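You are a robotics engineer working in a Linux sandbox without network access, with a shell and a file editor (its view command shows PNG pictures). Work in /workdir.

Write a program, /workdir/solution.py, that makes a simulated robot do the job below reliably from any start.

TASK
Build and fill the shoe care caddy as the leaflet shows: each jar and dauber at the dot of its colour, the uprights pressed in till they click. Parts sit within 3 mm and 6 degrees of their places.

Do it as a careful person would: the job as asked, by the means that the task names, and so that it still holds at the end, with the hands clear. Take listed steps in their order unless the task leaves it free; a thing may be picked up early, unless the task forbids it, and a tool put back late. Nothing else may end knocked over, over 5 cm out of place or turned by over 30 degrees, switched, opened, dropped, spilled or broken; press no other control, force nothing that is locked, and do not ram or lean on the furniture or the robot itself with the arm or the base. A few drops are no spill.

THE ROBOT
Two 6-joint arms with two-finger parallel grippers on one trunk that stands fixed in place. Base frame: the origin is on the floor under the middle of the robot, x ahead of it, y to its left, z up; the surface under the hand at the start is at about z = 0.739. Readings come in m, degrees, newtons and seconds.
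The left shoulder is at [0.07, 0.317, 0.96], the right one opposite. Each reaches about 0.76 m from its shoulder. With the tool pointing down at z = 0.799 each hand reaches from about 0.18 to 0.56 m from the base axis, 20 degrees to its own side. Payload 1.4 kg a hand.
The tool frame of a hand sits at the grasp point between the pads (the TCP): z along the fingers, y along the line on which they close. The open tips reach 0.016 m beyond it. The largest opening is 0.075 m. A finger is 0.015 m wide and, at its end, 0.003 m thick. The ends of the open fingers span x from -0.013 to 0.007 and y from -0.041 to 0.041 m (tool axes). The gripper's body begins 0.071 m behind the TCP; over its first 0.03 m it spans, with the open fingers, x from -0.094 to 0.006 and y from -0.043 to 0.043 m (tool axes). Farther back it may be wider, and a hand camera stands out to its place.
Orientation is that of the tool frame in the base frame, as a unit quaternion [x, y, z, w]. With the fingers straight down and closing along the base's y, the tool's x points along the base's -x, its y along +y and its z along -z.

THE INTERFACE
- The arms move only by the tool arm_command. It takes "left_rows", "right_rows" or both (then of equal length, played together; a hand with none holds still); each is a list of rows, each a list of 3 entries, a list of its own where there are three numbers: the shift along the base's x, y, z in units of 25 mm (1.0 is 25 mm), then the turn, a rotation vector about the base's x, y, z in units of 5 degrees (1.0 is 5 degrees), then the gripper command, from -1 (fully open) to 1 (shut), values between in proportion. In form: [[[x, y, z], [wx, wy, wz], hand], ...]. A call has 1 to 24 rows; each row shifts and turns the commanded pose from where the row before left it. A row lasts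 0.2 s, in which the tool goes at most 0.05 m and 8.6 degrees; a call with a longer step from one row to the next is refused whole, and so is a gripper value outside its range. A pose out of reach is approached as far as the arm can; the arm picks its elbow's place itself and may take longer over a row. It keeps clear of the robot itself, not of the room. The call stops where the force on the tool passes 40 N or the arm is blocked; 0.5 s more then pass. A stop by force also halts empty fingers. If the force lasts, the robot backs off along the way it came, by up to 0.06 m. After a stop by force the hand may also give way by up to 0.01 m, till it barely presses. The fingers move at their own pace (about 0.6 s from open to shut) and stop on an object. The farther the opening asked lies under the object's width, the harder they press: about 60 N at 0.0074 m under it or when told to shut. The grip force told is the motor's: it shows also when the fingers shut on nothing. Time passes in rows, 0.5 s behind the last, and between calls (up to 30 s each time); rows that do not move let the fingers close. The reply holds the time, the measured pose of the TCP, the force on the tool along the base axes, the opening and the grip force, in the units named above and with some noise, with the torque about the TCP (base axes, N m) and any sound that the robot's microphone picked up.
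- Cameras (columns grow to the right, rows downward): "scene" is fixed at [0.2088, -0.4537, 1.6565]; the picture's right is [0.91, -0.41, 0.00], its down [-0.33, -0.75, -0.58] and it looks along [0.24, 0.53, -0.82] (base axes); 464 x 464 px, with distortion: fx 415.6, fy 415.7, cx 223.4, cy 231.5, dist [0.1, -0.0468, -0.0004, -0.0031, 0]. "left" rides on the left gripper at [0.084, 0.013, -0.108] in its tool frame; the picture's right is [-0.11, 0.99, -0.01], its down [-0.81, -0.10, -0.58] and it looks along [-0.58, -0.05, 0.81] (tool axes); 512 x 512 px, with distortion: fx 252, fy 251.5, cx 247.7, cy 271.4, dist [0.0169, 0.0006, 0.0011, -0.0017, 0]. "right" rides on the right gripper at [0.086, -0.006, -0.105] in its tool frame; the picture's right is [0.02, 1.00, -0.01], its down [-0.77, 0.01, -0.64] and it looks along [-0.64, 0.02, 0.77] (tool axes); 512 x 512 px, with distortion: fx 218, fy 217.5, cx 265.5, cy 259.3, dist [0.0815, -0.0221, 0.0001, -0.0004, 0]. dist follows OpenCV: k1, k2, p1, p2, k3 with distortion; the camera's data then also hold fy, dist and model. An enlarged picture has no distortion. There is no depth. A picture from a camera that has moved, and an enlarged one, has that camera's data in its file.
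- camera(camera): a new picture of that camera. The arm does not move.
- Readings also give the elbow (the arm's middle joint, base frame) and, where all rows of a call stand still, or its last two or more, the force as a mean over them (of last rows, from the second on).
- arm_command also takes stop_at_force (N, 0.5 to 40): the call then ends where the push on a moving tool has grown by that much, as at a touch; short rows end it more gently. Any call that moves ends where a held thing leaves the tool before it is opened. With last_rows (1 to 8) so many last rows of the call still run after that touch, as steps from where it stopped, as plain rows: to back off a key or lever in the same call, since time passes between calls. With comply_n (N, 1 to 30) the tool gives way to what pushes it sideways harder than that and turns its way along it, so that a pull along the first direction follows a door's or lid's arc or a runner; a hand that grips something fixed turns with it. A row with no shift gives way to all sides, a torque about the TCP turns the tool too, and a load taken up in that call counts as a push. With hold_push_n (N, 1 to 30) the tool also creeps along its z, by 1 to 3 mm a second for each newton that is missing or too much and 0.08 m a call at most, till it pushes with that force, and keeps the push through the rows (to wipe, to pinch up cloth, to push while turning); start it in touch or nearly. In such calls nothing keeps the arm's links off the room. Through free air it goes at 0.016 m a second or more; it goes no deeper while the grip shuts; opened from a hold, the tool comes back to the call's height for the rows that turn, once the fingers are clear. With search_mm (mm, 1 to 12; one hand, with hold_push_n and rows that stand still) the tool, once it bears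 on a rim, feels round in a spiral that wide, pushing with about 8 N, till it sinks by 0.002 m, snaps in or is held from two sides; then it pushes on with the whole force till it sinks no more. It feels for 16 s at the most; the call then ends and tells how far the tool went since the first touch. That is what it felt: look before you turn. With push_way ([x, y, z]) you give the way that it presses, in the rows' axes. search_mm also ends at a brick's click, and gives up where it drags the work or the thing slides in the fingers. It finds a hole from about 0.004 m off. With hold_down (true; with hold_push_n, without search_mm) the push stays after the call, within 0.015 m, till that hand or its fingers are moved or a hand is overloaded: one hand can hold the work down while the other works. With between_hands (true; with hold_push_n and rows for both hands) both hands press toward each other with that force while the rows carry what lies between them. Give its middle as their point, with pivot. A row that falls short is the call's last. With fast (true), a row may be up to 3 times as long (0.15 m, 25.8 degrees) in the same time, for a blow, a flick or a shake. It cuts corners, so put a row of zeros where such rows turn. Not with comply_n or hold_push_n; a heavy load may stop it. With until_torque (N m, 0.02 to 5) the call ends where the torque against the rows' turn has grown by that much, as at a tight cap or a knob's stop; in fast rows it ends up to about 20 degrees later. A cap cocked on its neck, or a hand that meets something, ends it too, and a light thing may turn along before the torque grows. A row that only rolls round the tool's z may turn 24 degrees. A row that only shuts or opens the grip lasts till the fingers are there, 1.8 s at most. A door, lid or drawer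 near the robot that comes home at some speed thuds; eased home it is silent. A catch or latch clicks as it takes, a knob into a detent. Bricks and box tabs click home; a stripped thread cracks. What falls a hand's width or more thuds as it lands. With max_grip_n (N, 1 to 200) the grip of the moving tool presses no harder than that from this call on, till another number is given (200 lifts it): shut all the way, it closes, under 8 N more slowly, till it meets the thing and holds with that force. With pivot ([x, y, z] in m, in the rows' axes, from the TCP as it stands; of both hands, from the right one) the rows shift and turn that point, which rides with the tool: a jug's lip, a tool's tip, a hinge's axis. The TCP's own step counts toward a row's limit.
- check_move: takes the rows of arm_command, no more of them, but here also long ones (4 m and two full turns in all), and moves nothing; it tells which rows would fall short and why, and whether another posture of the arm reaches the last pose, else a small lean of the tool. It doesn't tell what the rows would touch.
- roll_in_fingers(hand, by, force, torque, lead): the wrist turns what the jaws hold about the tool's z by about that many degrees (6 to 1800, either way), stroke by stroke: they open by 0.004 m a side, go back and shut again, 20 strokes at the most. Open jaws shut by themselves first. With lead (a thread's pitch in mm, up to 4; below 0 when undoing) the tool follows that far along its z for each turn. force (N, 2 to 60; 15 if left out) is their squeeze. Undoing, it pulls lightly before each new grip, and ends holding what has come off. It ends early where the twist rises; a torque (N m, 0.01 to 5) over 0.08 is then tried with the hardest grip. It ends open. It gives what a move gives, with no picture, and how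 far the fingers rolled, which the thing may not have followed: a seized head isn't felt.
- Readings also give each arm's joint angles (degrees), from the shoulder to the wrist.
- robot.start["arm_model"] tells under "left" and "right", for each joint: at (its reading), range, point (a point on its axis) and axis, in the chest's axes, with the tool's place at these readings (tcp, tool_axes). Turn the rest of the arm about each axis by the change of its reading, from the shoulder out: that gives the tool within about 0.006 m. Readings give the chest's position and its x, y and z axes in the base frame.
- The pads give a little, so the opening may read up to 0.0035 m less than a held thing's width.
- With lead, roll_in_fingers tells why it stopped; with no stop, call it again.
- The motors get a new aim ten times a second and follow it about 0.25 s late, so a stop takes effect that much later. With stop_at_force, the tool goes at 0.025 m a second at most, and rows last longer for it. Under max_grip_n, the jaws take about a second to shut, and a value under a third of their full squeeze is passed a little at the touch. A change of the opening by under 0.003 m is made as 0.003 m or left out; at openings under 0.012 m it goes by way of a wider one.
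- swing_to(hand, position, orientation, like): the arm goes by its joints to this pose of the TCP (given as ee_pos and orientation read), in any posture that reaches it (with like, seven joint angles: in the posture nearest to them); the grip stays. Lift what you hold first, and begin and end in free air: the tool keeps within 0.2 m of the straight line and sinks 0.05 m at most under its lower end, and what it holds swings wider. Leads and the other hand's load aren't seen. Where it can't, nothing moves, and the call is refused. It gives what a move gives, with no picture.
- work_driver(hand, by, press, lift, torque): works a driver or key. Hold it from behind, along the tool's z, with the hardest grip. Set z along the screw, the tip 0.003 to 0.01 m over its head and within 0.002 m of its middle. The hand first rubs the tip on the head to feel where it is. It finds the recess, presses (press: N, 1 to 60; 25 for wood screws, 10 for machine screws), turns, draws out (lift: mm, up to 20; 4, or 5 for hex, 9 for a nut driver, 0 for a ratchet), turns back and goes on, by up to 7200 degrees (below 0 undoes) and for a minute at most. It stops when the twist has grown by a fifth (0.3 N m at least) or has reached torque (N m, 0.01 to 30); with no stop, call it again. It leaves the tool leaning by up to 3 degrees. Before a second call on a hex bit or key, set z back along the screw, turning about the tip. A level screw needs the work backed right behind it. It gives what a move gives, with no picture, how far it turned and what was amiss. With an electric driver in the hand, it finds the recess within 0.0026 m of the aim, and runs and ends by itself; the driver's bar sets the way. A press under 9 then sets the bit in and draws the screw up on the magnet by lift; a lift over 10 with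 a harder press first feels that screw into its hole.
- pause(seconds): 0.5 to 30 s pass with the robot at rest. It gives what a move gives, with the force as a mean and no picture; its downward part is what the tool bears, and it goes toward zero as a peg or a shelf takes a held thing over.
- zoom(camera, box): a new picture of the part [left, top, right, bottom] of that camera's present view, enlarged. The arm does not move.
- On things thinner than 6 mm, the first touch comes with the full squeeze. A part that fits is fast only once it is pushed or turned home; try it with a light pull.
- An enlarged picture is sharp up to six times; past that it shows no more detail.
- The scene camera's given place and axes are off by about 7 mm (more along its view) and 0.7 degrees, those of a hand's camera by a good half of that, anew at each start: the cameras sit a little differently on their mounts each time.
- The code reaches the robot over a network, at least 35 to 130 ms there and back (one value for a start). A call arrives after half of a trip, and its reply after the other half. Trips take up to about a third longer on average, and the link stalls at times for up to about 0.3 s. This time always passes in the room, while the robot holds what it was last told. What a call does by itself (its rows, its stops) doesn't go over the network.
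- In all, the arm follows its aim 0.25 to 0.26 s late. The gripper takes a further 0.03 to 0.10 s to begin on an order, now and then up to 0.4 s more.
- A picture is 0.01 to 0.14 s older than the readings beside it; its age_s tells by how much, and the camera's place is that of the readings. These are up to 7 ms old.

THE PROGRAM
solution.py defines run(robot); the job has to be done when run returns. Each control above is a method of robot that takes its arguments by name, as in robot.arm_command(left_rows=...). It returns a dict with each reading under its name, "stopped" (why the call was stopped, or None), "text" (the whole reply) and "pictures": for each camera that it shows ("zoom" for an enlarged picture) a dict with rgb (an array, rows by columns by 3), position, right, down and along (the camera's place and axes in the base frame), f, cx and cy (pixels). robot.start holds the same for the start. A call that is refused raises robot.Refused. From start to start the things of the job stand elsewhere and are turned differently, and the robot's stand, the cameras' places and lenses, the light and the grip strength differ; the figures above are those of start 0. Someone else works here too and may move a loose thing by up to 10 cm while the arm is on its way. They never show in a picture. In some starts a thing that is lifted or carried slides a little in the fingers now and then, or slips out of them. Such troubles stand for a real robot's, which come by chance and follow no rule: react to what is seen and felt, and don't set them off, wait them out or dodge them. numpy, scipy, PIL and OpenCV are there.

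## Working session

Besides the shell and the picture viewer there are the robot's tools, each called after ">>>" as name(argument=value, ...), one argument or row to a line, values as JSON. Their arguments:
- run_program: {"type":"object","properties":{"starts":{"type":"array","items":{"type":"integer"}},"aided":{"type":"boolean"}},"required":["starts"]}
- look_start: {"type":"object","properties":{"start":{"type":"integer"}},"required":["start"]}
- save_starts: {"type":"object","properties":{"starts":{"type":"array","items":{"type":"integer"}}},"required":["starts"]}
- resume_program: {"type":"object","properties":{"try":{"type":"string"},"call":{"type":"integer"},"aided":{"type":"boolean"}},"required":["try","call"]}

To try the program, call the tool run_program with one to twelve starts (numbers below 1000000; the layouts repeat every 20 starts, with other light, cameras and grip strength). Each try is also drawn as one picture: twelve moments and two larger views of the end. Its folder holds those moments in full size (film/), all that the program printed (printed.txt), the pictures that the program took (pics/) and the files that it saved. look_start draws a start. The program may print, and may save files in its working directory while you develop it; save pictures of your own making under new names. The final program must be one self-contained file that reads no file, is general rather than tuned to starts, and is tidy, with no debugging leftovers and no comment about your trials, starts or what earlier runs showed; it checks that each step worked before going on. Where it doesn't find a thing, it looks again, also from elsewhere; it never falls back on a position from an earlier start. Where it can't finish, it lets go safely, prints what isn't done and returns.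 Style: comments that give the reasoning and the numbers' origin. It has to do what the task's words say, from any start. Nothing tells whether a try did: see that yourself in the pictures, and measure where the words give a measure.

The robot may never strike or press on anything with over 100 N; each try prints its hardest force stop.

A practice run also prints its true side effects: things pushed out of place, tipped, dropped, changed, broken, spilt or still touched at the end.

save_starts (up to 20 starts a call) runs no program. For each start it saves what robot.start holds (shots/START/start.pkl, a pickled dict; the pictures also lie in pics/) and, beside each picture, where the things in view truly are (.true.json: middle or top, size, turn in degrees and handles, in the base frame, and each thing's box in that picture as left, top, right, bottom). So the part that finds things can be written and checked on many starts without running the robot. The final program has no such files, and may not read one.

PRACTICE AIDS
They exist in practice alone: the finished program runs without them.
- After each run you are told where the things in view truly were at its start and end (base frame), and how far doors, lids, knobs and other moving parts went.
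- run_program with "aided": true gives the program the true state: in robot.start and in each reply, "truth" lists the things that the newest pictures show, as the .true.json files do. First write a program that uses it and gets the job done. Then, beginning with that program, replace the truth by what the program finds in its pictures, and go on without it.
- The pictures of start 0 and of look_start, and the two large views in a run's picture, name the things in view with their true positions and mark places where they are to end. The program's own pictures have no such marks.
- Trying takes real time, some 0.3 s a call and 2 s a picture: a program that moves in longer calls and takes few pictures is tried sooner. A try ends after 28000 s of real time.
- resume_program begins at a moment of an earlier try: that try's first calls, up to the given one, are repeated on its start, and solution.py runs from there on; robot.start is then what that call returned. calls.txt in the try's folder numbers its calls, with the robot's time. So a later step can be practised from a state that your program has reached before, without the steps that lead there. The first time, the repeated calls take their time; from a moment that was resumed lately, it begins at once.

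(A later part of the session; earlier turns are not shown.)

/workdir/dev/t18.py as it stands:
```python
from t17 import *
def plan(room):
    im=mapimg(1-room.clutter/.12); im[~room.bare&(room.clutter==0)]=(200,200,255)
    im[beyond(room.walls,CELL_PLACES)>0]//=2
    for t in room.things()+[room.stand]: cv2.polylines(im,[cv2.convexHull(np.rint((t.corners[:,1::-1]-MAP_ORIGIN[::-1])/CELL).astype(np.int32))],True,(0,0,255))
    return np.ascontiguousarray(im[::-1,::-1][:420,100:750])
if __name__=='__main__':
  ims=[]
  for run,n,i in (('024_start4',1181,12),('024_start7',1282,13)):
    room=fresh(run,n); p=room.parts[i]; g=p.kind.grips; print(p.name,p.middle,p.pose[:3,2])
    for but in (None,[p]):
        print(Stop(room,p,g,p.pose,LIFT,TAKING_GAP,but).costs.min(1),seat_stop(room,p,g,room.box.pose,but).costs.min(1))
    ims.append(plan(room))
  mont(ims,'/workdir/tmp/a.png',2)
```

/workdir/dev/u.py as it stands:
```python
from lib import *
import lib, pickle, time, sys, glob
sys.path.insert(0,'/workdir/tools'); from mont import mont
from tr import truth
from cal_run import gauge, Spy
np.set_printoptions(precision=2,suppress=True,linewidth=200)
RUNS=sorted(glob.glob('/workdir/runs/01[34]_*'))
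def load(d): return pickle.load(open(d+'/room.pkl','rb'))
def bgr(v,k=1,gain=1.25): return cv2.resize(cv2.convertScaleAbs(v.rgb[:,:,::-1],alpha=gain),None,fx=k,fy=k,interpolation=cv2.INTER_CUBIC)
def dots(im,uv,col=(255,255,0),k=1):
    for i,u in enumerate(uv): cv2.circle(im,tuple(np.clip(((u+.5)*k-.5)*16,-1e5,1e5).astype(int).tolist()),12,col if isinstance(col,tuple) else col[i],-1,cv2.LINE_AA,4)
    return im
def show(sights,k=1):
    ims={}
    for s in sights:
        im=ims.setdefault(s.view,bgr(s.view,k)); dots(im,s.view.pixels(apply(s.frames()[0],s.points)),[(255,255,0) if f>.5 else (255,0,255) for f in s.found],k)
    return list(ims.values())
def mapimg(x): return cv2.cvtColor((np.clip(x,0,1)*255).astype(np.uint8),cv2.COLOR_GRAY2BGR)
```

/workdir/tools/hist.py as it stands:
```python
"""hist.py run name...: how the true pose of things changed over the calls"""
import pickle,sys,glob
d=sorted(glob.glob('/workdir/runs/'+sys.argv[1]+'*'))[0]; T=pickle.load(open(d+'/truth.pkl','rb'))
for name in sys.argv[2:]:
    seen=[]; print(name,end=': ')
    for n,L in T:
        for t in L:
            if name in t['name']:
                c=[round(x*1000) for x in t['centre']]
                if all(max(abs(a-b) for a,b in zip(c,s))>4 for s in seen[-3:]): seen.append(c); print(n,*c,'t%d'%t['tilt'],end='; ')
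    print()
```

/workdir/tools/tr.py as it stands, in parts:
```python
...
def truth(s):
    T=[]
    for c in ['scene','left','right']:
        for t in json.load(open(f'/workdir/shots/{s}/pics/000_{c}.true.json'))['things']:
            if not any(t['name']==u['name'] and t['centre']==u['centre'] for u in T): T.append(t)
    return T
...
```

>>> run_program(
  starts=[21,23,24,27,30,39],
  aided=true,
)

```text
start 21: the program ran to its end; ended at 1569 s after 1162 calls; force stops 0; side effects: none; picture: runs/032_start21/film.png
truly, at the start (base frame, m): caddy box middle [0.427, 0.195, 0.759], turned -11.0 degrees; long divider middle [0.418, -0.138, 0.76], turned -128.0 degrees; short divider middle [0.355, -0.089, 0.76], turned 142.0 degrees; short divider middle [0.387, -0.114, 0.76], turned -39.0 degrees; shine brush middle [0.38, -0.285, 0.763], turned 9.0 degrees; handle bar middle [0.626, 0.277, 0.749], turned 81.0 degrees; black cream jar middle [0.558, 0.591, 0.763], turned -75.0 degrees; black cream dauber middle [0.453, 0.395, 0.795], turned -53.0 degrees; brown cream jar middle [0.61, 0.493, 0.763], turned -37.0 degrees; brown cream dauber middle [0.436, 0.446, 0.795], turned -169.0 degrees; red cream jar middle [0.364, 0.578, 0.763], turned -92.0 degrees; red cream dauber middle [0.469, 0.343, 0.795], turned -106.0 degrees; peg middle [0.635, -0.059, 0.753], turned -86.0 degrees; peg middle [0.639, -0.108, 0.753], turned -86.0 degrees; upright middle [0.5, 0.457, 0.82], turned 108.0 degrees; upright middle [0.527, 0.372, 0.82], turned -73.0 degrees
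truly, at the end (base frame, m): caddy box middle [0.321, 0.064, 0.759], turned 20.0 degrees; long divider middle [0.324, 0.056, 0.763], turned -160.0 degrees; short divider middle [0.302, 0.017, 0.763], turned 20.0 degrees; short divider middle [0.365, 0.04, 0.763], turned 20.0 degrees; shine brush middle [0.312, 0.087, 0.771], turned 21.0 degrees; handle bar middle [0.323, 0.056, 0.871], turned 20.0 degrees; black cream jar middle [0.272, 0.002, 0.771], turned 167.0 degrees; black cream dauber middle [0.235, 0.104, 0.798], turned -18.0 degrees; brown cream jar middle [0.336, 0.025, 0.771], turned -62.0 degrees; brown cream dauber middle [0.297, 0.126, 0.798], turned 135.0 degrees; red cream jar middle [0.398, 0.049, 0.771], turned 4.0 degrees; red cream dauber middle [0.36, 0.15, 0.798], turned 52.0 degrees; peg middle [0.213, 0.009, 0.883], turned 19.0 degrees; peg middle [0.438, 0.091, 0.883], turned 16.0 degrees; upright middle [0.211, 0.015, 0.823], turned 20.0 degrees; upright middle [0.436, 0.098, 0.823], turned -160.0 degrees

start 23: the program ran to its end; ended at 1650 s after 899 calls; force stops 0; side effects: none; picture: runs/032_start23/film.png
truly, at the start (base frame, m): caddy box middle [0.417, -0.036, 0.755], turned -97.0 degrees; long divider middle [0.507, -0.284, 0.756], turned -93.0 degrees; short divider middle [0.431, -0.274, 0.756], turned 177.0 degrees; short divider middle [0.469, -0.276, 0.756], turned 177.0 degrees; shine brush middle [0.53, -0.473, 0.759], turned -5.0 degrees; handle bar middle [0.659, -0.019, 0.745], turned 126.0 degrees; black cream jar middle [0.382, 0.341, 0.759], turned 37.0 degrees; black cream dauber middle [0.419, 0.237, 0.789], turned 57.0 degrees; brown cream jar middle [0.56, 0.359, 0.759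], turned 168.0 degrees; brown cream dauber middle [0.374, 0.209, 0.789], turned -3.0 degrees; red cream jar middle [0.801, 0.28, 0.759], turned 137.0 degrees; red cream dauber middle [0.464, 0.265, 0.789], turned 14.0 degrees; peg middle [0.628, -0.297, 0.749], turned -90.0 degrees; peg middle [0.628, -0.348, 0.749], turned -90.0 degrees; upright middle [0.489, 0.207, 0.814], turned 32.0 degrees; upright middle [0.416, 0.161, 0.814], turned 32.0 degrees
truly, at the end (base frame, m): caddy box middle [0.416, -0.036, 0.755], turned -97.0 degrees; long divider middle [0.409, -0.035, 0.758], turned -98.0 degrees; short divider middle [0.385, 0.001, 0.758], turned -98.0 degrees; short divider middle [0.377, -0.063, 0.758], turned -97.0 degrees; shine brush middle [0.44, -0.039, 0.767], turned 83.0 degrees; handle bar middle [0.659, -0.019, 0.745], turned 126.0 degrees; black cream jar middle [0.385, 0.032, 0.767], turned -30.0 degrees; black cream dauber middle [0.419, 0.237, 0.789], turned 57.0 degrees; brown cream jar middle [0.376, -0.03, 0.767], turned 25.0 degrees; brown cream dauber middle [0.374, 0.209, 0.789], turned -3.0 degrees; red cream jar middle [0.87, 0.265, 0.759], turned 146.0 degrees; red cream dauber middle [0.464, 0.265, 0.789], turned 14.0 degrees; peg middle [0.628, -0.297, 0.749], turned -90.0 degrees; peg middle [0.628, -0.348, 0.749], turned -90.0 degrees; upright middle [0.489, 0.207, 0.814], turned 32.0 degrees; upright middle [0.416, 0.161, 0.814], turned 32.0 degrees

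start 24: the program ran to its end; ended at 2096 s after 1276 calls; force stops 0; side effects: none; picture: runs/032_start24/film.png
truly, at the start (base frame, m): caddy box middle [0.462, -0.029, 0.754], turned 89.0 degrees; long divider middle [0.469, -0.313, 0.755], turned -90.0 degrees; short divider middle [0.384, -0.313, 0.755], turned -180.0 degrees; short divider middle [0.426, -0.313, 0.755], turned 179.0 degrees; shine brush middle [0.525, -0.475, 0.759], turned 171.0 degrees; handle bar middle [0.699, 0.125, 0.744], turned 88.0 degrees; black cream jar middle [0.413, 0.395, 0.759], turned 107.0 degrees; black cream dauber middle [0.486, 0.175, 0.793], turned -103.0 degrees; brown cream jar middle [0.628, 0.36, 0.759], turned 34.0 degrees; brown cream dauber middle [0.493, 0.292, 0.793], turned 17.0 degrees; red cream jar middle [0.724, 0.326, 0.759], turned -93.0 degrees; red cream dauber middle [0.49, 0.233, 0.793], turned -170.0 degrees; peg middle [0.641, -0.196, 0.747], turned -91.0 degrees; peg middle [0.64, -0.246, 0.747], turned -91.0 degrees; upright middle [0.562, 0.277, 0.82], turned 86.0 degrees; upright middle [0.556, 0.181, 0.82], turned 86.0 degrees
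truly, at the end (base frame, m): caddy box middle [0.416, -0.008, 0.754], turned 13.0 degrees; long divider middle [0.417, -0.017, 0.758], turned 13.0 degrees; short divider middle [0.39, -0.055, 0.758], turned 13.0 degrees; short divider middle [0.46, -0.039, 0.758], turned 13.0 degrees; shine brush middle [0.41, 0.018, 0.768], turned -167.0 degrees; handle bar middle [0.699, 0.125, 0.744], turned 88.0 degrees; black cream jar middle [0.354, -0.068, 0.768], turned 1.0 degrees; black cream dauber middle [0.329, 0.046, 0.796], turned -122.0 degrees; brown cream jar middle [0.425, -0.052, 0.768], turned 2.0 degrees; brown cream dauber middle [0.4, 0.062, 0.796], turned -31.0 degrees; red cream jar middle [0.496, -0.035, 0.768], turned -111.0 degrees; red cream dauber middle [0.47, 0.078, 0.796], turned 142.0 degrees; peg middle [0.641, -0.196, 0.747], turned -91.0 degrees; peg middle [0.64, -0.246, 0.747], turned -91.0 degrees; upright middle [0.543, 0.012, 0.824], turned 14.0 degrees; upright middle [0.292, -0.045, 0.824], turned 14.0 degrees

start 27: the program ran to its end; ended at 1401 s after 1088 calls; force stops 0; side effects: none; picture: runs/032_start27/film.png
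truly, at the start (base frame, m): caddy box middle [0.403, -0.056, 0.757], turned -7.0 degrees; long divider middle [0.407, -0.361, 0.759], turned -107.0 degrees; short divider middle [0.329, -0.337, 0.759], turned 163.0 degrees; short divider middle [0.368, -0.349, 0.759], turned 163.0 degrees; shine brush middle [0.529, -0.457, 0.762], turned 156.0 degrees; handle bar middle [0.611, -0.111, 0.747], turned -111.0 degrees; black cream jar middle [0.437, 0.28, 0.762], turned 165.0 degrees; black cream dauber middle [0.463, 0.159, 0.794], turned -153.0 degrees; brown cream jar middle [0.665, 0.134, 0.762], turned 85.0 degrees; brown cream dauber middle [0.456, 0.103, 0.794], turned -146.0 degrees; red cream jar middle [0.622, 0.262, 0.762], turned 153.0 degrees; red cream dauber middle [0.47, 0.214, 0.794], turned 78.0 degrees; peg middle [0.651, -0.323, 0.751], turned -119.0 degrees; peg middle [0.625, -0.371, 0.751], turned -117.0 degrees; upright middle [0.535, 0.196, 0.82], turned 83.0 degrees; upright middle [0.523, 0.105, 0.82], turned 86.0 degrees
truly, at the end (base frame, m): caddy box middle [0.337, 0.043, 0.757], turned -86.0 degrees; long divider middle [0.329, 0.042, 0.762], turned -86.0 degrees; short divider middle [0.297, 0.075, 0.762], turned -86.0 degrees; short divider middle [0.302, 0.006, 0.762], turned -86.0 degrees; shine brush middle [0.361, 0.046, 0.77], turned -86.0 degrees; handle bar middle [0.329, 0.043, 0.872], turned -86.0 degrees; black cream jar middle [0.29, 0.109, 0.77], turned 49.0 degrees; black cream dauber middle [0.401, 0.116, 0.797], turned -74.0 degrees; brown cream jar middle [0.294, 0.04, 0.77], turned -46.0 degrees; brown cream dauber middle [0.405, 0.048, 0.797], turned -157.0 degrees; red cream jar middle [0.299, -0.028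, 0.77], turned 111.0 degrees; red cream dauber middle [0.411, -0.021, 0.797], turned -157.0 degrees; peg middle [0.314, 0.165, 0.885], turned -87.0 degrees; peg middle [0.329, -0.08, 0.885], turned -87.0 degrees; upright middle [0.337, -0.08, 0.824], turned 95.0 degrees; upright middle [0.32, 0.166, 0.824], turned 94.0 degrees

start 30: the program ran to its end; ended at 1547 s after 1141 calls; force stops 0; side effects: none; picture: runs/032_start30/film.png
truly, at the start (base frame, m): caddy box middle [0.427, 0.061, 0.756], turned 86.0 degrees; long divider middle [0.416, -0.226, 0.757], turned -79.0 degrees; short divider middle [0.332, -0.242, 0.757], turned -169.0 degrees; short divider middle [0.374, -0.234, 0.757], turned -169.0 degrees; shine brush middle [0.414, -0.382, 0.76], turned -5.0 degrees; handle bar middle [0.606, 0.124, 0.745], turned -83.0 degrees; black cream jar middle [0.612, 0.366, 0.76], turned 39.0 degrees; black cream dauber middle [0.385, 0.376, 0.794], turned -18.0 degrees; brown cream jar middle [0.317, 0.336, 0.76], turned 179.0 degrees; brown cream dauber middle [0.378, 0.259, 0.794], turned 134.0 degrees; red cream jar middle [0.724, 0.429, 0.76], turned 39.0 degrees; red cream dauber middle [0.382, 0.318, 0.794], turned -47.0 degrees; peg middle [0.569, -0.167, 0.749], turned -113.0 degrees; peg middle [0.55, -0.213, 0.749], turned -113.0 degrees; upright middle [0.453, 0.361, 0.821], turned 87.0 degrees; upright middle [0.448, 0.266, 0.821], turned 87.0 degrees
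truly, at the end (base frame, m): caddy box middle [0.36, -0.004, 0.756], turned 29.0 degrees; long divider middle [0.364, -0.012, 0.76], turned -151.0 degrees; short divider middle [0.41, -0.022, 0.76], turned 29.0 degrees; short divider middle [0.348, -0.056, 0.76], turned 29.0 degrees; shine brush middle [0.347, 0.02, 0.769], turned 28.0 degrees; handle bar middle [0.365, -0.011, 0.876], turned 29.0 degrees; black cream jar middle [0.317, -0.077, 0.769], turned -51.0 degrees; black cream dauber middle [0.262, 0.024, 0.797], turned -79.0 degrees; brown cream jar middle [0.381, -0.042, 0.769], turned 58.0 degrees; brown cream dauber middle [0.326, 0.059, 0.797], turned -62.0 degrees; red cream jar middle [0.443, -0.008, 0.769], turned -82.0 degrees; red cream dauber middle [0.388, 0.094, 0.797], turned -94.0 degrees; peg middle [0.255, -0.079, 0.889], turned 28.0 degrees; peg middle [0.479, 0.045, 0.889], turned 28.0 degrees; upright middle [0.476, 0.05, 0.825], turned 29.0 degrees; upright middle [0.252, -0.073, 0.825], turned 29.0 degrees

start 39: the program ran to its end; ended at 1568 s after 1085 calls; force stops 0; side effects: none; picture: runs/032_start39/film.png
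truly, at the start (base frame, m): caddy box middle [0.38, 0.238, 0.76], turned 9.0 degrees; long divider middle [0.396, -0.048, 0.761], turned -80.0 degrees; short divider middle [0.314, -0.062, 0.761], turned -170.0 degrees; short divider middle [0.355, -0.055, 0.761], turned -171.0 degrees; shine brush middle [0.363, -0.229, 0.764], turned 22.0 degrees; handle bar middle [0.599, 0.386, 0.749], turned -87.0 degrees; black cream jar middle [0.433, 0.633, 0.764], turned 27.0 degrees; black cream dauber middle [0.355, 0.48, 0.797], turned 70.0 degrees; brown cream jar middle [0.522, 0.597, 0.764], turned -11.0 degrees; brown cream dauber middle [0.339, 0.535, 0.797], turned 44.0 degrees; red cream jar middle [0.264, 0.601, 0.764], turned -80.0 degrees; red cream dauber middle [0.371, 0.425, 0.797], turned -60.0 degrees; peg middle [0.516, 0.077, 0.753], turned -86.0 degrees; peg middle [0.52, 0.029, 0.753], turned -86.0 degrees; upright middle [0.407, 0.544, 0.824], turned 106.0 degrees; upright middle [0.433, 0.453, 0.824], turned 106.0 degrees
truly, at the end (base frame, m): caddy box middle [0.338, 0.193, 0.76], turned 10.0 degrees; long divider middle [0.34, 0.186, 0.764], turned 10.0 degrees; short divider middle [0.38, 0.161, 0.764], turned 10.0 degrees; short divider middle [0.31, 0.149, 0.764], turned 9.0 degrees; shine brush middle [0.333, 0.218, 0.773], turned -170.0 degrees; handle bar middle [0.34, 0.185, 0.878], turned 10.0 degrees; black cream jar middle [0.276, 0.139, 0.773], turned -112.0 degrees; black cream dauber middle [0.257, 0.251, 0.8], turned -130.0 degrees; brown cream jar middle [0.345, 0.151, 0.773], turned -61.0 degrees; brown cream dauber middle [0.326, 0.263, 0.8], turned -6.0 degrees; red cream jar middle [0.415, 0.163, 0.773], turned 140.0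 degrees; red cream dauber middle [0.396, 0.276, 0.8], turned -81.0 degrees; peg middle [0.465, 0.2, 0.891], turned 4.0 degrees; peg middle [0.216, 0.157, 0.891], turned 9.0 degrees; upright middle [0.215, 0.164, 0.827], turned 10.0 degrees; upright middle [0.464, 0.207, 0.827], turned 10.0 degrees
```

```bash
cd /workdir && N=1500 tools/L 032
```

```text
032_start21 ...............{BOX 639 20.5 [9.1 9.2]} .|460ja L8.7via (LAST LOOK 0.24 [-1.6 -6.6 -0.1 0.0.-0.]) {black jar is not where it was.} (blja27) .|931ba Linf .|1081pe R3.6 {!! 1144 heard: pop} {The caddy is built and filled.}
lo0.7 br0.6 ba1.0 sh1.0 up0.7 pe1.2 sh0.8 up0.8 pe1.4!t34,y-4 ja1.0 da0.5 ja1.3 da1.6 ja0.6 da0.9
032_start23 ...............{BOX 349 12.3 [9.6 9.8]} |489ja L1.5 (SEATED 0.9 [ 0.9 -1.7 0.5 -0.-0.-0.]) |586ja Linf (LAST LOOK 0.68 [44.2 -6.6 1.4 -0.2 0.1 0.1]) {Trouble: something holds the left hand back.} .|635ja Linf {noway red jar to its place.} |673ja Linf {noway red jar to its place.} .|720ja Linf {noway red jar to its place.} |765ja Linf {noway red jar to its place.} |808ja Linf {noway red jar to its place.} |849ja Linf {noway red jar to its place.} |895ja Linf {noway red jar to its place.} {Not done: red jar, black dauber, brown dauber, red dauber, uprig}
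lo0.9 br0.4 sh0.9 sh1.1 ja1.3 ja1.4
032_start24 ...............{BOX 408 19.6 [9.9.2]} ..|428br R1.8 (SEATED 0.79 [-0.1 1.5 1.1.5 0.3 -0.3]) |551ja L7.4 .|989ba Linf {noway bar to its place.} |1019ba Linf {noway bar to its place.} |1056ba Linf {noway bar to its place.} |1099ba Linf {noway bar to its place.} |1141ba Linf {noway bar to its place.} |1186ba Linf {noway bar to its place.} |1228ba Linf {noway bar to its place.} |1272ba Linf {noway bar to its place.} {Not done: bar, peg, peg.}
lo1.1 br0.8 sh0.2 up0.6 sh0.3 up1.4 ja1.9 da0.7 ja1.6 da0.9 ja0.8 da1.1
032_start27 ...............{BOX 306 13.4 [10.2 10.3]} .|906ba R4.8 {!! 962 heard: pop} |978pe R4.1 |1033pe R2.7 {The caddy is built and filled.}
lo1.3 br1.8 ba0.6 sh1.3 up0.8 pe1.0 sh1.3 up1.0 pe2.2 ja0.6 da0.6 ja1.2 da1.1 ja1.2 da0.3
032_start30 ...............{BOX 177 18.6 [10.3 10.3]} ..|432br R1.6 (SEATED 0.83 [ 0.3 1.7 0.5 0.8 0.-1.1]) |557ja L4.5 |915ba L6.1 .|1077pe R2.2 (SEATED 0.96 [ 0.6 0.1 -1.5 -1.1 -1.8 -0.]) {The caddy is built and filled.}
lo0.6 br1.0 ba1.1 sh0.2 up0.9 pe1.6 sh0.9 up1.1 pe1.7 ja1.5 da0.7 ja0.4 da1.1 ja1.1 da0.5
032_start39 ...............{BOX 163 15.8 [10.4 10.4]} (LAST LOOK 0.18 [-3.5 -2.8 0.4 -0.2 0.0.5]) {box is not where it was.} (bo23) .|276di R4.8via .|398br R6.6via .|425br L2.4 (SEATED 0.73 [-0.1 -1.9 0.5 -1.9 0.2 0.3]) |867ba L6.3 .|1019pe R4.0 {The caddy is built and filled.}
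lo1.4 br0.7 ba0.7 sh0.4 up1.6 pe1.4 sh0.6 up1.1 pe1.0!t44,y-6 ja0.5 da1.1 ja0.6 da0.8 ja0.2 da1.5
```

```bash
cd /workdir && cat src/65_plan.py
```

```text
# ------------------------------------------------------------------------------------------------
# Planning: which hand takes a part, and how. Costs have no unit; 1 is about what a tool that leans
# by 45 degrees costs, and what cannot be done costs infinity.
# ------------------------------------------------------------------------------------------------
BACKED_OFF = shift(-45 * MM * UP)           # along the tool, before a grip and after it
LIFT = 45 * MM * UP                         # clears the deepest rack with room to spare
HOVER = 20 * MM                             # over its seat, where a carried part arrives
LEAVING_GAP = 3 * MM                        # between each open jaw and a part in the box
REGRIP_COST = 3.0

Leg = collections.namedtuple("Leg", "arm grip start end")


def opening_for(grips, in_box):
    return grips["width"] + 2 * LEAVING_GAP if in_box else grips["opening"]


def posture_costs(room, arm, tools, openings, but=None):
    """What it costs to pass through all the tool poses along the first axis.

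    Obstacles count only if a list of those things that do not count is given.
    """
    joints = arm.joints_for(tools)
    spare = arm.room(joints).min(0)
    lean = np.arccos(np.clip(-tools[0, ..., Z, Z], -1, 1))
    costs = np.where(spare > 2 * DEG, 6 * DEG / np.maximum(spare, DEG) + (lean / (45 * DEG)) ** 2, np.inf)
    for mishap in arm.mishaps:
        costs += 3 * np.exp(-(length(joints - mishap).min(0) / (25 * DEG)) ** 2)
    within = np.isfinite(costs)
    if but is not None and within.any():
        parked = arm.other.balls(arm.other.mirrored(PARKED), 0)[FINGER_COUNT:]
        openings = np.broadcast_to(openings, joints.shape[:-1])
        gaps = np.full(within.sum(), 0.05)
        # In batches, to spare memory, and each stage only for those postures that passed the last.
        for postures, widths in zip(joints[:, within], openings[:, within]):
            left = np.flatnonzero(gaps > MM)
            for batch in np.split(left, range(500, len(left), 500)):
                gaps[batch] = np.minimum(gaps[batch], room.clearance(arm, postures[batch], widths[batch], parked, but))
        costs[within] += np.where(gaps > MM, 4 * MM / np.maximum(gaps, MM), np.inf)
    return costs


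class Stop:
    """A pose at which a part is taken or left, with the cost of that for each arm and each grip."""

    def __init__(self, room, part, grips, pose, lift, but=None, in_box=False, stage="holding"):
        self.poses = pose @ part.kind.turns
        tools = self.poses[:, None] @ grips[stage]
        tools = np.stack([tools, shift(lift) @ tools, tools, tools @ BACKED_OFF])
        openings = np.repeat([grips["width"], opening_for(grips, in_box)], 2, 0)[:, None]
        costs = np.array([posture_costs(room, arm, tools, openings, but) for arm in room.arms])
        self.costs, self.best_turn = costs.min(1), costs.argmin(1)

    def pose_for(self, choice):
        """Of the poses that look alike, the one that suits this arm and grip best."""
        return self.poses[self.best_turn[choice]]


def way_out(room, part, pose):
    """The step that frees a part: back the way it came if it is in its seat, else up."""
    seat = room.box.pose @ part.goal
    return seat[:3, :3] @ LIFT if length(pose[:3, 3] - seat[:3, 3]) < part.kind.entry + 5 * MM else LIFT


def taking_stop(room, part, pose, but=None):
    return Stop(room, part, part.kind.grips, pose, way_out(room, part, pose), but, part.box, "taking")


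def seat_stop(room, part, grips, box_pose, but=None):
    seat = box_pose @ part.goal
    return Stop(room, part, grips, seat, seat[:3, Z] * (part.kind.entry + HOVER), but, True)


def present_grip(arm):
    return np.array([(*[inverse(arm.held.in_hand)] * 2, arm.width, arm.width + 10 * MM, 0)], GRIP)


def grip_costs(room, part, grips):
    """The grips' own costs for each arm; the hand's body and camera must keep off the part."""
    own = [Thing(part.name, part.shape, np.eye(4))]
    gaps = np.array([gap_to_things(carry_balls(grips["taking"], arm.hand_balls(0)[FINGER_COUNT:]), own)
                     for arm in room.arms])
    return np.where(gaps > 4 * MM, grips["cost"], np.inf)


def cheapest(costs):
    return np.unravel_index(np.argmin(costs), costs.shape)


def free_space(room, but):
    """How far each map cell is from the nearest thing, clutter or edge of the table; negative in them."""
    free = room.bare & ~footprints(room.things(but) + [room.stand], 0)
    return (ndimage.distance_transform_edt(free) - ndimage.distance_transform_edt(~free)) * CELL


def space_round(space, part, poses):
    return space[cells_at(apply(poses, part.kind.balls[:, :3]))].min(-1)


def free_poses(room, part, rest, margin):
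    """Random poses on the table between the arms that leave this margin round the part."""
    x, y, yaw = RANDOM.uniform((0.18, -0.45, -np.pi), (0.6, 0.45, np.pi), (12000, 3)).T
    centred = shift(place(rest, part.shape.middle) * (-1, -1, 0)) @ rest
    poses = shift(np.c_[x, y, np.full(len(x), room.table)]) @ spin(Z, yaw) @ centred
    return poses[space_round(free_space(room, [part]), part, poses) > margin]


def plan_carry(room, part, holder=None, but=()):
    """The cost of getting a part into its seat, and the first leg of the way.

    The leg ends at the seat (None) if one grip does it all. Else it ends on the table, where the
    part can be taken anew, by either hand.
    """
    grips, but = part.kind.grips, [part, *but]
    if holder:
        grips = np.append(grips, present_grip(holder))
    own = grip_costs(room, part, grips)
    if holder:
        own[:, -1] = np.inf
        taking = np.full(own.shape, np.inf)
        taking[room.arms.index(holder), -1] = 0
    else:
        start = taking_stop(room, part, part.pose, but)
        taking = start.costs + own
    seating = seat_stop(room, part, grips, room.box.pose, but).costs
    options = [(taking + seating, None)]
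    if np.isfinite(taking.min()) and (taking + seating).min() > taking.min() + seating.min() + REGRIP_COST:
        spots = [Stop(room, part, grips, pose, LIFT, but)
                 for pose in free_poses(room, part, part.kind.on_table[0], 25 * MM)[:80]]
        # Work back from the seat: first with one stop on the table, then with two.
        for _ in range(2):
            onward = [spot.costs + REGRIP_COST + (spot.costs + own + seating).min() for spot in spots]
            seating = np.min([seating, *onward], 0)
        options += [(taking + costs, spot) for costs, spot in zip(onward, spots)]
    costs, spot = min(options, key=lambda option: option[0].min())
    choice = cheapest(costs)
    return costs[choice], Leg(room.arms[choice[0]], grips[choice[1]],
                              None if holder else start.pose_for(choice), spot and spot.pose_for(choice))


def slide_path(start, end):
    """Poses along a straight slide on the table, no more than 10 mm and 4 degrees apart."""
    change = difference(start, end)
    shares = np.linspace(0, 1, int(max(length(change[:2]) / 0.01, abs(change[5]) / (4 * DEG))) + 2)
    return (shift(start[:3, 3] + shares[:, None] * change[:3] * (1, 1, 0)) @ spin(Z, shares * change[5])
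            @ shift(-start[:3, 3]) @ start)


def lane_is_free(space, part, start, end):
    """The lane has to be 10 mm wider than the part, or no tighter than where it starts."""
    margins = space_round(space, part, slide_path(start, end))
    return margins.min() > min(margins[0] - 2 * CELL, 10 * MM)


def hold_costs(room, part, holds, poses, but):
    """What it costs each arm to keep each hold through these poses of the part."""
    tools = np.array(poses)[:, None] @ holds["taking"]
    tools = np.vstack([tools, tools[::max(len(tools) - 1, 1)] @ BACKED_OFF])
    return holds["cost"] + [posture_costs(room, arm, tools, holds["opening"], but) + (np.inf if arm.held else 0)
                            for arm in room.arms]


def holds_at(room, part, pose, but):
    """The 300 best holds on a part in this pose, in all its turns that look alike."""
    holds = part.kind.holds[np.isfinite(grip_costs(room, part, part.kind.holds)).all(0)]
    turned_holds = np.tile(holds, len(part.kind.turns))
    turned_holds["taking"] = (part.kind.turns[:, None] @ holds["taking"]).reshape(-1, 4, 4)
    return turned_holds[np.argsort(hold_costs(room, part, turned_holds, [pose], but).min(0))[:300]]


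def slide_leg(room, part, holds, start, end, but):
    """The cost of a slide with the best arm and hold for it, and that leg."""
    path = slide_path(start, end)
    costs = hold_costs(room, part, holds, path[np.linspace(0, len(path) - 1, 6).astype(int)], but)
    choice = cheapest(costs)
    return costs[choice], Leg(room.arms[choice[0]], holds[choice[1]], start, end)


def plan_draw(room, part, but=()):
    """The first of one or two slides that bring a far part within easy reach, or None."""
    grips, but = part.kind.grips, [part, *but]
    seating = seat_stop(room, part, grips, room.box.pose, but).costs + grip_costs(room, part, grips)
    seating = np.minimum(seating, seating.min() + REGRIP_COST)

    def cost_of(way, but=None):
        # The part may fall short by a fifth, and it strays on the way, so each 0.15 m counts as 1.
        there, short = [(taking_stop(room, part, end, but).costs + seating).min()
                        for end in (way[-1], shift(0.2 * (way[-2] - way[-1])[:3, 3]) @ way[-1])]
        return np.clip(short, there, there + 4) + len(way) + length(np.diff(way, axis=0)[:, :3, 3]).sum() / 0.15

    def onward(way, count):
        steps = RANDOM.uniform(-0.25, (0.03, 0.25, 0), (count, 3)) * (1, 1, 0)
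        return [[*way, end] for end in shift(steps[length(steps) > 0.025]) @ way[-1]
                if lane_is_free(space, part, way[-1], end)]

    space, present_cost = free_space(room, but), cost_of([part.pose, part.pose], but)
    holds, straight = holds_at(room, part, part.pose, but), onward([part.pose], 300)
    for ways in (straight, (bent for way in straight[:25] for bent in onward(way, 30))):
        options = [(cost_of(way, but), *slide_leg(room, part, holds, *way[:2], but))
                   for way in sorted(ways, key=cost_of)[:20]]
        # A slide may be clumsy, as nothing has to fit; a quarter of its cost counts.
        cost, leg = min(((after + slide / 4, leg) for after, slide, leg in options),
                        key=lambda option: option[0], default=(np.inf, None))
        if cost + 1.5 < present_cost:
            return leg
    return None


def plan_clearing(room, part):
    """An upright that stands under the arm's way to a far part, and a leg that takes it elsewhere."""
    uprights = [each for each in room.things() if each.kind.name == "upright" and not each.done]
    but = [part, *uprights]
    cost, reach = slide_leg(room, part, holds_at(room, part, part.pose, but), part.pose, part.pose, but)
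    balls = reach.arm.balls(reach.arm.joints_for(part.pose @ reach.grip["taking"]), WIDEST)
    upright = min(uprights, key=lambda each: gap_to_things(balls, [each]), default=None)
    if np.isinf(cost) or not upright or gap_to_things(balls, [upright]) > 0.04:
        return None
    # Held by its broad faces, it is put down square in the direction in which it topples easily.
    grips = upright.kind.grips[upright.kind.grips["width"] == upright.kind.grips["width"].min()]
    start = Stop(room, upright, grips, upright.pose, LIFT, [upright])
    poses = free_poses(room, upright, np.eye(4), 30 * MM)
    away = np.minimum(space_round(free_space(room, [upright]), upright, poses),
                      length(poses[:, None, :2, 3] - balls[:, :2]).min(1) - 0.08)
    for pose in poses[np.argsort(-away)[:200]]:
        spot = Stop(room, upright, grips, pose, LIFT, [upright])
        choice = cheapest(start.costs + spot.costs)
        if spot.costs[choice] < 3 and start.costs[choice] < np.inf:
            return upright, Leg(room.arms[choice[0]], grips[choice[1]], start.pose_for(choice), spot.pose_for(choice))
    return None


def plan_box_move(room):
    """One or two slides that bring the box to where the parts go in with the least trouble."""
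    box, space = room.box, free_space(room, [room.box])
    takings = {}
    for part in room.parts:
        if part.pose is not None and not part.done:
            costs = taking_stop(room, part, part.pose, [part, box]).costs
            # A part that is out of reach now will be drawn near, and can then be taken in any way.
            takings[part] = (np.minimum(costs - costs.min(), REGRIP_COST) if costs.min() < np.inf else 0
                             ) + grip_costs(room, part, part.kind.grips)

    def work(pose, but=None):
        return sum(min((costs + seat_stop(room, part, part.kind.grips, pose, but).costs).min(), 50)
                   for part, costs in takings.items())

    poses = free_poses(room, box, np.eye(4), 15 * MM)
    margins = space_round(space, box, poses)
    roomy = [pose for pose in poses[np.argsort(-margins)[:300]] if lane_is_free(space, box, box.pose, pose)]
    stretch = np.maximum(*[length(poses[:, :3, 3] - arm.shoulder) for arm in room.arms])
    ends = poses[np.argsort(stretch)[:120]]
    # All are sifted by reach alone; the best ones then count the stand and the clutter too.
    ends, kit = sorted(ends, key=work)[:40], room.things()
    costs, present_cost = np.array([work(end, kit) for end in ends]), work(box.pose, kit)
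    print("BOX", len(poses), round(present_cost, 1), np.sort(costs)[:2].round(1))
    for index in np.argsort(costs)[:np.sum(costs < present_cost - 3)]:
        for halts in [[], *([pose] for pose in roomy[:60])]:
            way = list(itertools.pairwise([box.pose, *halts, ends[index]]))
            if lane_is_free(space, box, *way[-1]):
                prices, legs = zip(*[slide_leg(room, box, holds_at(room, box, start, [box]), start, end, [box])
                                     for start, end in way])
                if max(prices) < 5:
                    return legs
    return []
```

```bash
cd /workdir && python tools/hist.py 032_start23 'red cream jar'; tools/L 032_start23 586 640; python dev/mv.py 032_start23 586 610; cat tools/score.py; cat src/25_kit.py
```

```text
red cream jar: 1 801 280 759 t0; 588 870 265 759 t0; 
CHECKPOINT 586 red jar cpu 208
PLAN inf left False
LAST LOOK 0.68 [44.2 -6.6 1.4 -0.2 0.1 0.1]
Trouble: something holds the left hand back.
CLOSE red jar 0.81 [21. -8. -0.]
CHECKPOINT 635 red jar cpu 227
PLAN inf left False
Trouble: there is no way to bring the red jar to its place.
032_start23
587 r 19 q 10 -11 10 78 0 0 lead -1 0 2 -1 1 -1 F1  arms 186 -55 11 stand 111 -9 tcp 271 -256 1039
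589 l 22 q -1 68 -26 -17 -7 42 lead 0 0 -1 0 0 0 F2  arms 447 4 -18 stand 111 3 tcp 752 292 795
591 l 6 q -2 88 -68 3 -7 42 lead 0 0 0 0 0 0 F4  arms 462 5 -18 stand 93 3 tcp 802 286 800
592 l 3 q -2 87 -65 2 -6 42 lead 0 -1 1 0 0 0 F3  arms 462 5 -18 stand 93 3 tcp 797 288 791
593 l 3 q -2 86 -63 1 -7 42 lead 0 0 0 0 0 0 F7  arms 462 5 -18 stand 93 3 tcp 797 289 795
594 l 2 q -2 92 -72 5 -6 42 lead 0 0 5 0 0 0 F9  arms 467 5 -18 stand 93 3 tcp 796 285 774
595 l 3 q -2 89 -66 1 -6 41 lead -1 2 0 3 0 0 F5  arms 464 5 -18 stand 93 3 tcp 796 285 775
596 l 3 q -2 90 -67 2 -6 41 lead -1 3 -1 4 0 0 F5  arms 464 5 -18 stand 93 3 tcp 797 284 775
597 l 3 q -2 94 -75 5 -6 42 lead -1 0 7 3 0 0 F7  arms 468 5 -18 stand 93 3 tcp 798 283 771
599 l 1 q -2 92 -72 3 -6 42 lead 0 2 3 2 0 0 F8  arms 466 5 -18 stand 93 3 tcp 799 285 775
600 l 6 q -2 73 -30 -16 -6 42 lead 0 1 1 5 0 0 F7  arms 449 4 -18 stand 112 3 tcp 755 290 770
601 r 3 q 10 -12 11 78 0 0 lead -1 0 2 -1 0 -1 F1  arms 443 -55 4 stand 108 -9 tcp 268 -256 1039
603 l 25 q -50 -18 6 73 3 -38 lead 0 1 -1 0 0 0 F4  arms 264 -25 -15 stand 106 -64 tcp 204 107 1086
607 l 30 q -73 -7 -10 78 17 98 lead 0 1 -1 0 0 0 F3  arms 201 -80 -15 stand 59 10 tcp 240 32 1161
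610 l 13 q -23 -19 -3 81 13 108 lead 0 0 0 0 0 0 F2  arms 366 -55 11 stand 124 3 tcp 332 270 1168
"""score.py run...: true end errors in the box frame (aided drv runs)"""
import pickle,sys,glob,numpy as np
def goals():
    G=[('long divider',0,-8,21.7),('brush',0,24.8,30.3),('bar',0,-8,130.5)]
    for s in(-1,1): G+=[('short divider',s*33.7,-37.2,21.7),('upright',s*121,-8,83.1),('peg',s*121,-14.65,144.3)]
    for x in(-67.45,0,67.45): G+=[('jar',x,-41.1,30.5),('dauber',x,67.9,57)]
    return G
def errors(things):
    b=[t for t in things if t['name']=='caddy box'][-1]; s=b['size'][0]/277.5*1000; a=np.radians(b['yaw']); out=[]
    P=np.array([t['centre'] for t in things])*1000-np.array(b['centre'])*1000+(0,0,18*s)
    P=P@np.array([[np.cos(a),-np.sin(a),0],[np.sin(a),np.cos(a),0],[0,0,1]])
    for n,*g in goals():
        c=[(np.linalg.norm(p-np.multiply(g,s)),*(p-np.multiply(g,s)),t['tilt'],0 if n in('jar','dauber') else (t['yaw']-b['yaw']+90)%180-90) for p,t in zip(P,things) if t['name'].endswith(n)]
        out.append((n,*(min(c) if c else [np.nan]*6)))
    return out
def final(d):
    T=pickle.load(open(d+'/truth.pkl','rb')); return [t for n,L in T[-7:] for t in L]
if __name__=='__main__':
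    for d in sorted(x for a in sys.argv[1:] for x in glob.glob('/workdir/runs/'+a+'*')):
        print(d[14:],*['%s%.1f'%(n[:2],e)+('!t%d,y%d'%(t,y) if max(t*(n!='peg'),abs(y))>3 else '') for n,e,_,_,_,t,y in errors(final(d)) if e<30])
# ------------------------------------------------------------------------------------------------
# The kit, in mm as measured in enlarged pictures, for a box 277.5 mm long. All parts of a kit share
# one scale, which the calibration finds. The box's frame lies under its middle, with x along it and
# y towards the thick wall. Each part's frame lies at the end that goes in first, with z out of it.
# ------------------------------------------------------------------------------------------------
BOX_LENGTH, BOX_WIDTH, BOX_HEIGHT, BOX_FLOOR = 277.5, 161.8, 36.0, 7.8
SPINE_Y = -8.0                      # the line of the long divider, the uprights and the bar
SHORT_X, MORTISE_X = 33.7, 121.0
DOT_X = (-67.45, 0.0, 67.45)        # the jars' dots and the daubers' holes
JAR_Y, BRUSH_Y, DAUBER_Y = -41.1, 24.8, 67.9
SMALL_DOT_OFFSET = 16.1             # from a dauber's hole to its dot, along x


def box_shape(scale):
    inside = (BOX_FLOOR, BOX_HEIGHT)
    hollows = [(-98.7, 98.7, -70.9, 55.1, *inside),
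               (-103.55, 103.55, SPINE_Y - 3.15, SPINE_Y + 3.15, *inside)]
    for side in (-1, 1):
        hollows += [(side * SHORT_X - 3.15, side * SHORT_X + 3.15, -75.7, -70.9, *inside),
                    (side * MORTISE_X - 8.3, side * MORTISE_X + 8.3,
                     SPINE_Y - 20.4, SPINE_Y + 20.4, *inside)]
    body = (-BOX_LENGTH / 2, BOX_LENGTH / 2, -BOX_WIDTH / 2, BOX_WIDTH / 2, 0, BOX_HEIGHT)
    marks = [mark for x in DOT_X for mark in (
        ring((x, DAUBER_Y, BOX_HEIGHT), 5.3),
        ring((x + SMALL_DOT_OFFSET, DAUBER_Y, BOX_HEIGHT), 5.2),
        ring((x, JAR_Y, BOX_FLOOR), 11.65))]
    wood = blocks([body], hollows)
    # The contact shadow blurs the edges that lie on the table, so they are left out.
    wood.edges = wood.edges[wood.edges[:, :2, Z].any(1)]
    return Shape(scale, wood, *marks)


DIVIDER_THICKNESS, DIVIDER_HEIGHT = 4.7, 28.0
SHORT_SLOT_Y = 29.2                 # the slot of a short divider, from its middle
SHOULDER, PEG_HOLE, UPRIGHT_HEIGHT = 114.7, 136.2, 149.9
BAR_WIDTH, BAR_THICKNESS = 35.8, 16.0
PEG_SHAFT = 41.1
PEG_TIP_Y = 21.7                    # beyond the spine; the head is then 1.5 mm short of the bar
RACK_FLOOR = 4.7                    # parts in a rack stand this far above the table
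CREAMS = ("red", "brown", "black")
ON_FACE, ON_SIDE, UPSIDE_DOWN = spin(Y, 90 * DEG), spin(X, 90 * DEG), spin(X, 180 * DEG)


def plank(along_x, along_y, low, high, x=0.0, y=0.0):
    return (x - along_x / 2, x + along_x / 2, y - along_y / 2, y + along_y / 2, low, high)


def brush_back():
    """A plank with rounded corners and a rounded upper edge."""
    outlines = []
    for inset, height in ((0, 24.9), (0, 42.2), (0.9, 44.4), (3.1, 45.3)):
        corner = apply(spin(Z, np.pi / 32), circle(height * UP, 11.2 - inset))
        outlines.append(corner + np.sign(corner) * (80.8, 11.7, 0))
    return convex(np.vstack(outlines))


# Shut jaws square what they hold, so a hand that comes in rolled has another pose on it afterwards.
GRIP = np.dtype([("taking", float, (4, 4)), ("holding", float, (4, 4)), ("width", float),
                 ("opening", float), ("cost", float)])
WIDEST = 0.075
PAD, TIP = 8.0, 16.0                # the middle of the pads' ends and the tips, beyond the TCP


def pinches(points, width, yaws=(0,), leans=np.linspace(-60, 60, 17), rolls=(0,), depth=PAD, past=0.0,
            gap=7.0, cost=0.0, scale=1.0):
    """Tool poses in a part's frame that close on these points, along y at a yaw of 0.

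    The tool leans about the closing line and rolls across it. The first point is the best one. A round
    thing squirts out of the tips of leaning fingers, so these reach past its middle, by so many mm when
    they lie level. Each open jaw leaves the gap, and more if it is rolled.
    """
    index, *angles = grid(range(len(points)), yaws, rolls, leans).T
    yaw, roll, lean = np.array(angles) * DEG
    grips = np.zeros(len(index), GRIP)
    for stage, angle in (("taking", roll), ("holding", 0)):
        grips[stage] = (shift(np.array(points)[index.astype(int)] * scale * MM) @ spin(Z, yaw)
                        @ shift(np.outer(np.sin(lean), (-past * MM, 0, 0)))
                        @ spin(X, angle) @ spin(Y, np.pi + lean) @ shift(-depth * MM * UP))
    grips["width"] = width * scale * MM
    grips["opening"] = (width > 0) * np.minimum((width * scale + 2 * gap + 20 * np.abs(roll)) * MM, WIDEST)
    grips["cost"] = (cost + length(np.subtract(points, points[0]))[index.astype(int)] / 40
                     + (width > 0) * (roll / (24 * DEG)) ** 2)
    return grips


class Kind:
    """What parts of one kind share. Lengths are given in mm at the nominal scale.

    turns: how many turns about z leave it as it was; laid_out: its pose over the table at first;
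    fallen: the other ways in which it can lie; rack: the height of its rack; grips: to carry it;
    holds: to slide it on the table or to press it down; entry: how far it goes into its seat; play: how far off the
    middle it may be and still go in.
    """

    def __init__(self, name, scale, shape, turns, grips, entry=BOX_HEIGHT - BOX_FLOOR, play=2.0,
                 laid_out=np.eye(4), fallen=(), rack=0.0, holds=()):
        self.name, self.shape = name, shape
        self.turns = spin(Z, np.arange(turns) * 2 * np.pi / turns)
        self.grips, self.holds = (np.concatenate([np.zeros(0, GRIP), *each]) for each in (grips, holds))
        self.entry, self.play, self.rack = np.array([entry, play, rack]) * scale * MM
        self.guided = play < 2
        self.rests = [shift((scale - 1) * laid_out[:3, 3]) @ laid_out]
        self.rests += [shift(-apply(turn, shape.corners)[:, Z].min() * UP) @ turn for turn in fallen]
        self.on_table = self.rests[1:] if rack else self.rests
        # Small balls along its edges stand for it while it is moved.
        index = np.unique(np.rint(shape.points / (10 * MM)), axis=0, return_index=True)[1]
        self.balls = np.c_[shape.points[index], np.full(len(index), 2 * MM)]


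def kinds_of_parts(scale):
    pinch = functools.partial(pinches, scale=scale)
    # Shut fingertips that bear on a flat top draw a thing near that the jaws cannot reach round.
    bear_on = functools.partial(pinch, width=0, yaws=range(0, 180, 30), leans=range(-42, 43, 7),
                                rolls=range(-72, 73, 12), depth=TIP)
    level, racked = np.eye(4), shift(RACK_FLOOR * MM * UP)
    on_head = spin(X, 87 * DEG)         # a stick with a head lies on both, a little off level
    kinds = {}

    def add(name, pieces, **facts):
        kinds[name] = Kind(name, scale, Shape(scale, *pieces), **facts)

    kinds["box"] = Kind("box", scale, box_shape(scale), turns=1, grips=[], holds=[
        pinch([(x, DAUBER_Y, 22) for x in (-20, 30)], 25.8, (0, 180)),
        pinch([(x, -75.9, 22) for x in (0, -60, 60)], 10, (0, 180)),
        pinch([(x, y, 22) for x in (-118.7, 118.7) for y in (28, -44)], 40, (90, 270))])
    add("long divider",
        [blocks([plank(204.9, DIVIDER_THICKNESS, 0, DIVIDER_HEIGHT)],
                [plank(6.2, DIVIDER_THICKNESS, 13.5, DIVIDER_HEIGHT, x=x) for x in (-SHORT_X, SHORT_X)])],
        turns=2, play=0.8, laid_out=racked, rack=15, fallen=[level, ON_SIDE],
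        grips=[pinch([(x, 0, 21) for x in (0, -55, 55)], DIVIDER_THICKNESS)])
    add("short divider",
        [blocks([plank(DIVIDER_THICKNESS, 75.6, 0, DIVIDER_HEIGHT)],
                [plank(DIVIDER_THICKNESS, 6.2, 0, 14.5, y=SHORT_SLOT_Y)])],
        turns=1, play=0.75, laid_out=racked, rack=15, fallen=[level, ON_FACE],
        grips=[pinch([(0, y, 21) for y in (0, -18, 18)], DIVIDER_THICKNESS, (90, 270))])
    add("brush",
        [blocks([plank(171, 38, 0, 24.9)]).painted("black"), brush_back().painted("dark wood")],
        turns=2, fallen=[spin(X, 82 * DEG), UPSIDE_DOWN],
        grips=[pinch([(x, 0, 39.5) for x in (0, -20, 20)], 45.8)],
        holds=[pinch([(x, 0, 34) for x in (40, 70)], 45.8, (0, 180), range(-70, 71, 7), range(-24, 25, 12),
                     depth=11)])
    add("jar",
        [turned((23.3, 0), (24.7, 1.5), (24.7, 5.1)).painted("cream"),
         turned((24.7, 5.1), (24.7, 23.5)).painted(None),
         turned((24.7, 23.5), (24.7, 43.7), (23.8, 45)).painted("cream")],
        turns=24, fallen=[ON_SIDE, UPSIDE_DOWN],
        grips=[pinch([(0, 0, 38)], 50, past=4), pinch([(0, 0, 38)], 50, past=2, gap=3.5, cost=1.5)],
        holds=[pinch([(0, 0, z) for z in (32, 37)], 50, leans=[*range(-74, -46, 3), *range(-40, 50, 10)],
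                     rolls=range(-48, 49, 12), past=past, gap=gap, cost=(4 - past) ** 2 / 7 + (7 - gap) / 2)
               for past in (4, 0, -3) for gap in (7, 3)])
    add("dauber",
        [turned((4.2, 0), (5, 1.2), (5, 60.8)),
         turned((6, 60.8), (12.5, 66.4), (12.5, 80.6)).painted("cream"),
         turned((10.6, 80.6), (10.3, 97.8)).painted("cream").fuzzy()],
        turns=24, play=0.8, laid_out=racked, rack=26, fallen=[on_head],
        grips=[pinch([(0, 0, 72)], 25, past=3)])
    add("upright",
        [blocks([plank(15.7, 39.7, 0, SHOULDER), plank(15.7, 19.7, SHOULDER, UPRIGHT_HEIGHT)]),
         *[ring((0, y, PEG_HOLE), 4.3, Y) for y in (-9.85, 9.85)]],
        turns=2, play=0.5, laid_out=racked, rack=26, fallen=[level, ON_FACE, ON_SIDE],
        grips=[pinch([(0, 0, 125)], 15.7, [90]), pinch([(0, 0, 130)], 19.7, cost=0.2)],
        holds=[pinch([(0, 0, 143.5)], 15.7, [90])])
    add("bar",
        [blocks([plank(285.6, BAR_WIDTH, 0, BAR_THICKNESS)],
                [plank(17.3, 21.2, 0, BAR_THICKNESS, x=x) for x in (-MORTISE_X, MORTISE_X)])],
        turns=2, entry=UPRIGHT_HEIGHT - SHOULDER, play=0.75, fallen=[ON_SIDE],
        grips=[pinch([(x, 0, 11) for x in (0, -25, 25)], BAR_WIDTH),
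               pinch([(x, 0, 15.5) for x in (0, -25, 25)], BAR_WIDTH, rolls=(-14, 0, 14), cost=1.7)],
        holds=[bear_on([(x, 0, BAR_THICKNESS) for x in (0, -40, 40)])])
    add("peg",
        [turned((2.6, 0), (4, 4.1), (4, PEG_SHAFT)),
         turned((8, PEG_SHAFT), (8, 55.3), (6.6, 56.7)).painted("blue")],
        turns=24, entry=31.5, play=1.2, laid_out=shift(11.8 * MM * UP) @ ON_SIDE, rack=6,
        fallen=[on_head, UPSIDE_DOWN], grips=[pinch([(0, 0, 50)], 16, leans=range(-126, 127, 7), depth=11)])
    return kinds
```

```bash
cd /workdir && cat dev/t32.py; cat dev/t17.py | head -20; python - <<'E'
import pickle
T=pickle.load(open('/workdir/runs/032_start23/truth.pkl','rb'))
for n,L in T:
    if 580<=n<=590: print(n,[t['centre'] for t in L if t['name']=='red cream jar'],end='; ')
E
python tools/hist.py 032_start21 'black cream jar' | cut -c1-200;python tools/hist.py 032_start39 'caddy box' | cut -c1-200
```

```text
from t18 import *
def why(room,p,grips,top=4):
  for arm in room.arms:
    tools=(p.pose@p.kind.turns)[:,None]@grips['taking']; tools=tools.reshape(-1,4,4); op=np.tile(grips['opening'],len(p.kind.turns))
    T=np.stack([tools,tools@BACKED_OFF]); J=arm.joints_for(T); ok=arm.room(J).min(0)>2*DEG
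    if not ok.any(): continue
    J=J[:,ok]; B=arm.balls(J,np.broadcast_to(op[ok],J.shape[:-1])); tools=tools[ok]
    wall=(-beyond(room.walls,B)-B[...,3]).min(-1).min(0); things=gap_to_things(B,room.things([p])).min(0)
    w=room.walls; room.walls=np.array([[1,0,-9.]]); cl=room.gap_to_room(B).min(0); room.walls=w
    G=np.c_[wall,things,cl]*1000
    for i in np.argsort(-G.min(1))[:top]: print(p.name,arm.name,'wall,things,clutter',G[i],'lean %d'%(np.arccos(-tools[i,2,2])/DEG),(J[0,i]/DEG).round())
if __name__=='__main__':
  run='025_start12'; room=fresh(run,197); V=[v for v in views_of(run,room,0,197) if v.wide]
  ov=Overview(room,V); find_walls(room,ov); map_clutter(room,ov)
  for p in room.parts:
    if p.kind.name=='jar':
        print(p.name,'to wall',-beyond(room.walls,p.middle)); why(room,p,p.kind.grips,1); why(room,p,p.kind.holds,2); t=time.time(); d=plan_draw(room,p); print(plan_carry(room,p)[0],d and (d.arm.name,d.grip['cost'],(d.end-d.start)[:2,3]),time.time()-t)
  cv2.imwrite('/workdir/tmp/a.png',cv2.resize(plan(room),None,fx=1.5,fy=1.5))
from vw import *
def fresh(run,n):
    room=cp(run,n); K=kinds_of_parts(room.scale)
    for p in [room.box]+room.parts: p.kind=K[p.kind.name]; p.shape=p.kind.shape
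    room.stand=Room(__import__('syn').Dummy(0)).stand
    for a in room.arms: vars(a).setdefault('mishaps',[]); vars(a).setdefault('sounds',collections.Counter())
    vars(room).setdefault('sides',[]); return room
if __name__=='__main__':
  for run,n in (('021_start3',665),('021_start3',706),('021_start2',640)):
    room=fresh(run,n); p=room.parts[3]; c,leg=plan_carry(room,p); print(c,leg.arm.name,p.box is not None,leg.end is not None)
580 [[0.801, 0.28, 0.759]]; 581 [[0.801, 0.28, 0.759]]; 582 [[0.801, 0.28, 0.759]]; 583 [[0.801, 0.28, 0.759]]; 584 [[0.801, 0.28, 0.759]]; 585 [[0.801, 0.28, 0.759]]; 586 [[0.801, 0.28, 0.759]]; 587 [[0.801, 0.28, 0.759]]; 588 [[0.87, 0.265, 0.759]]; 589 [[0.87, 0.265, 0.759]]; 590 [[0.87, 0.265, 0.759]]; black cream jar: 1 558 591 763 t0; 462 558 539 763 t0; 510 554 538 770 t1; 511 560 541 788 t0; 512 563 542 814 t0; 513 368 45 879 t2; 514 272 4 818 t0; 520 275 0 806 t0; 524 273 2 782 t0; 527 271 3 77
caddy box: 1 380 238 760 t0; 189 338 193 760 t0; 
```

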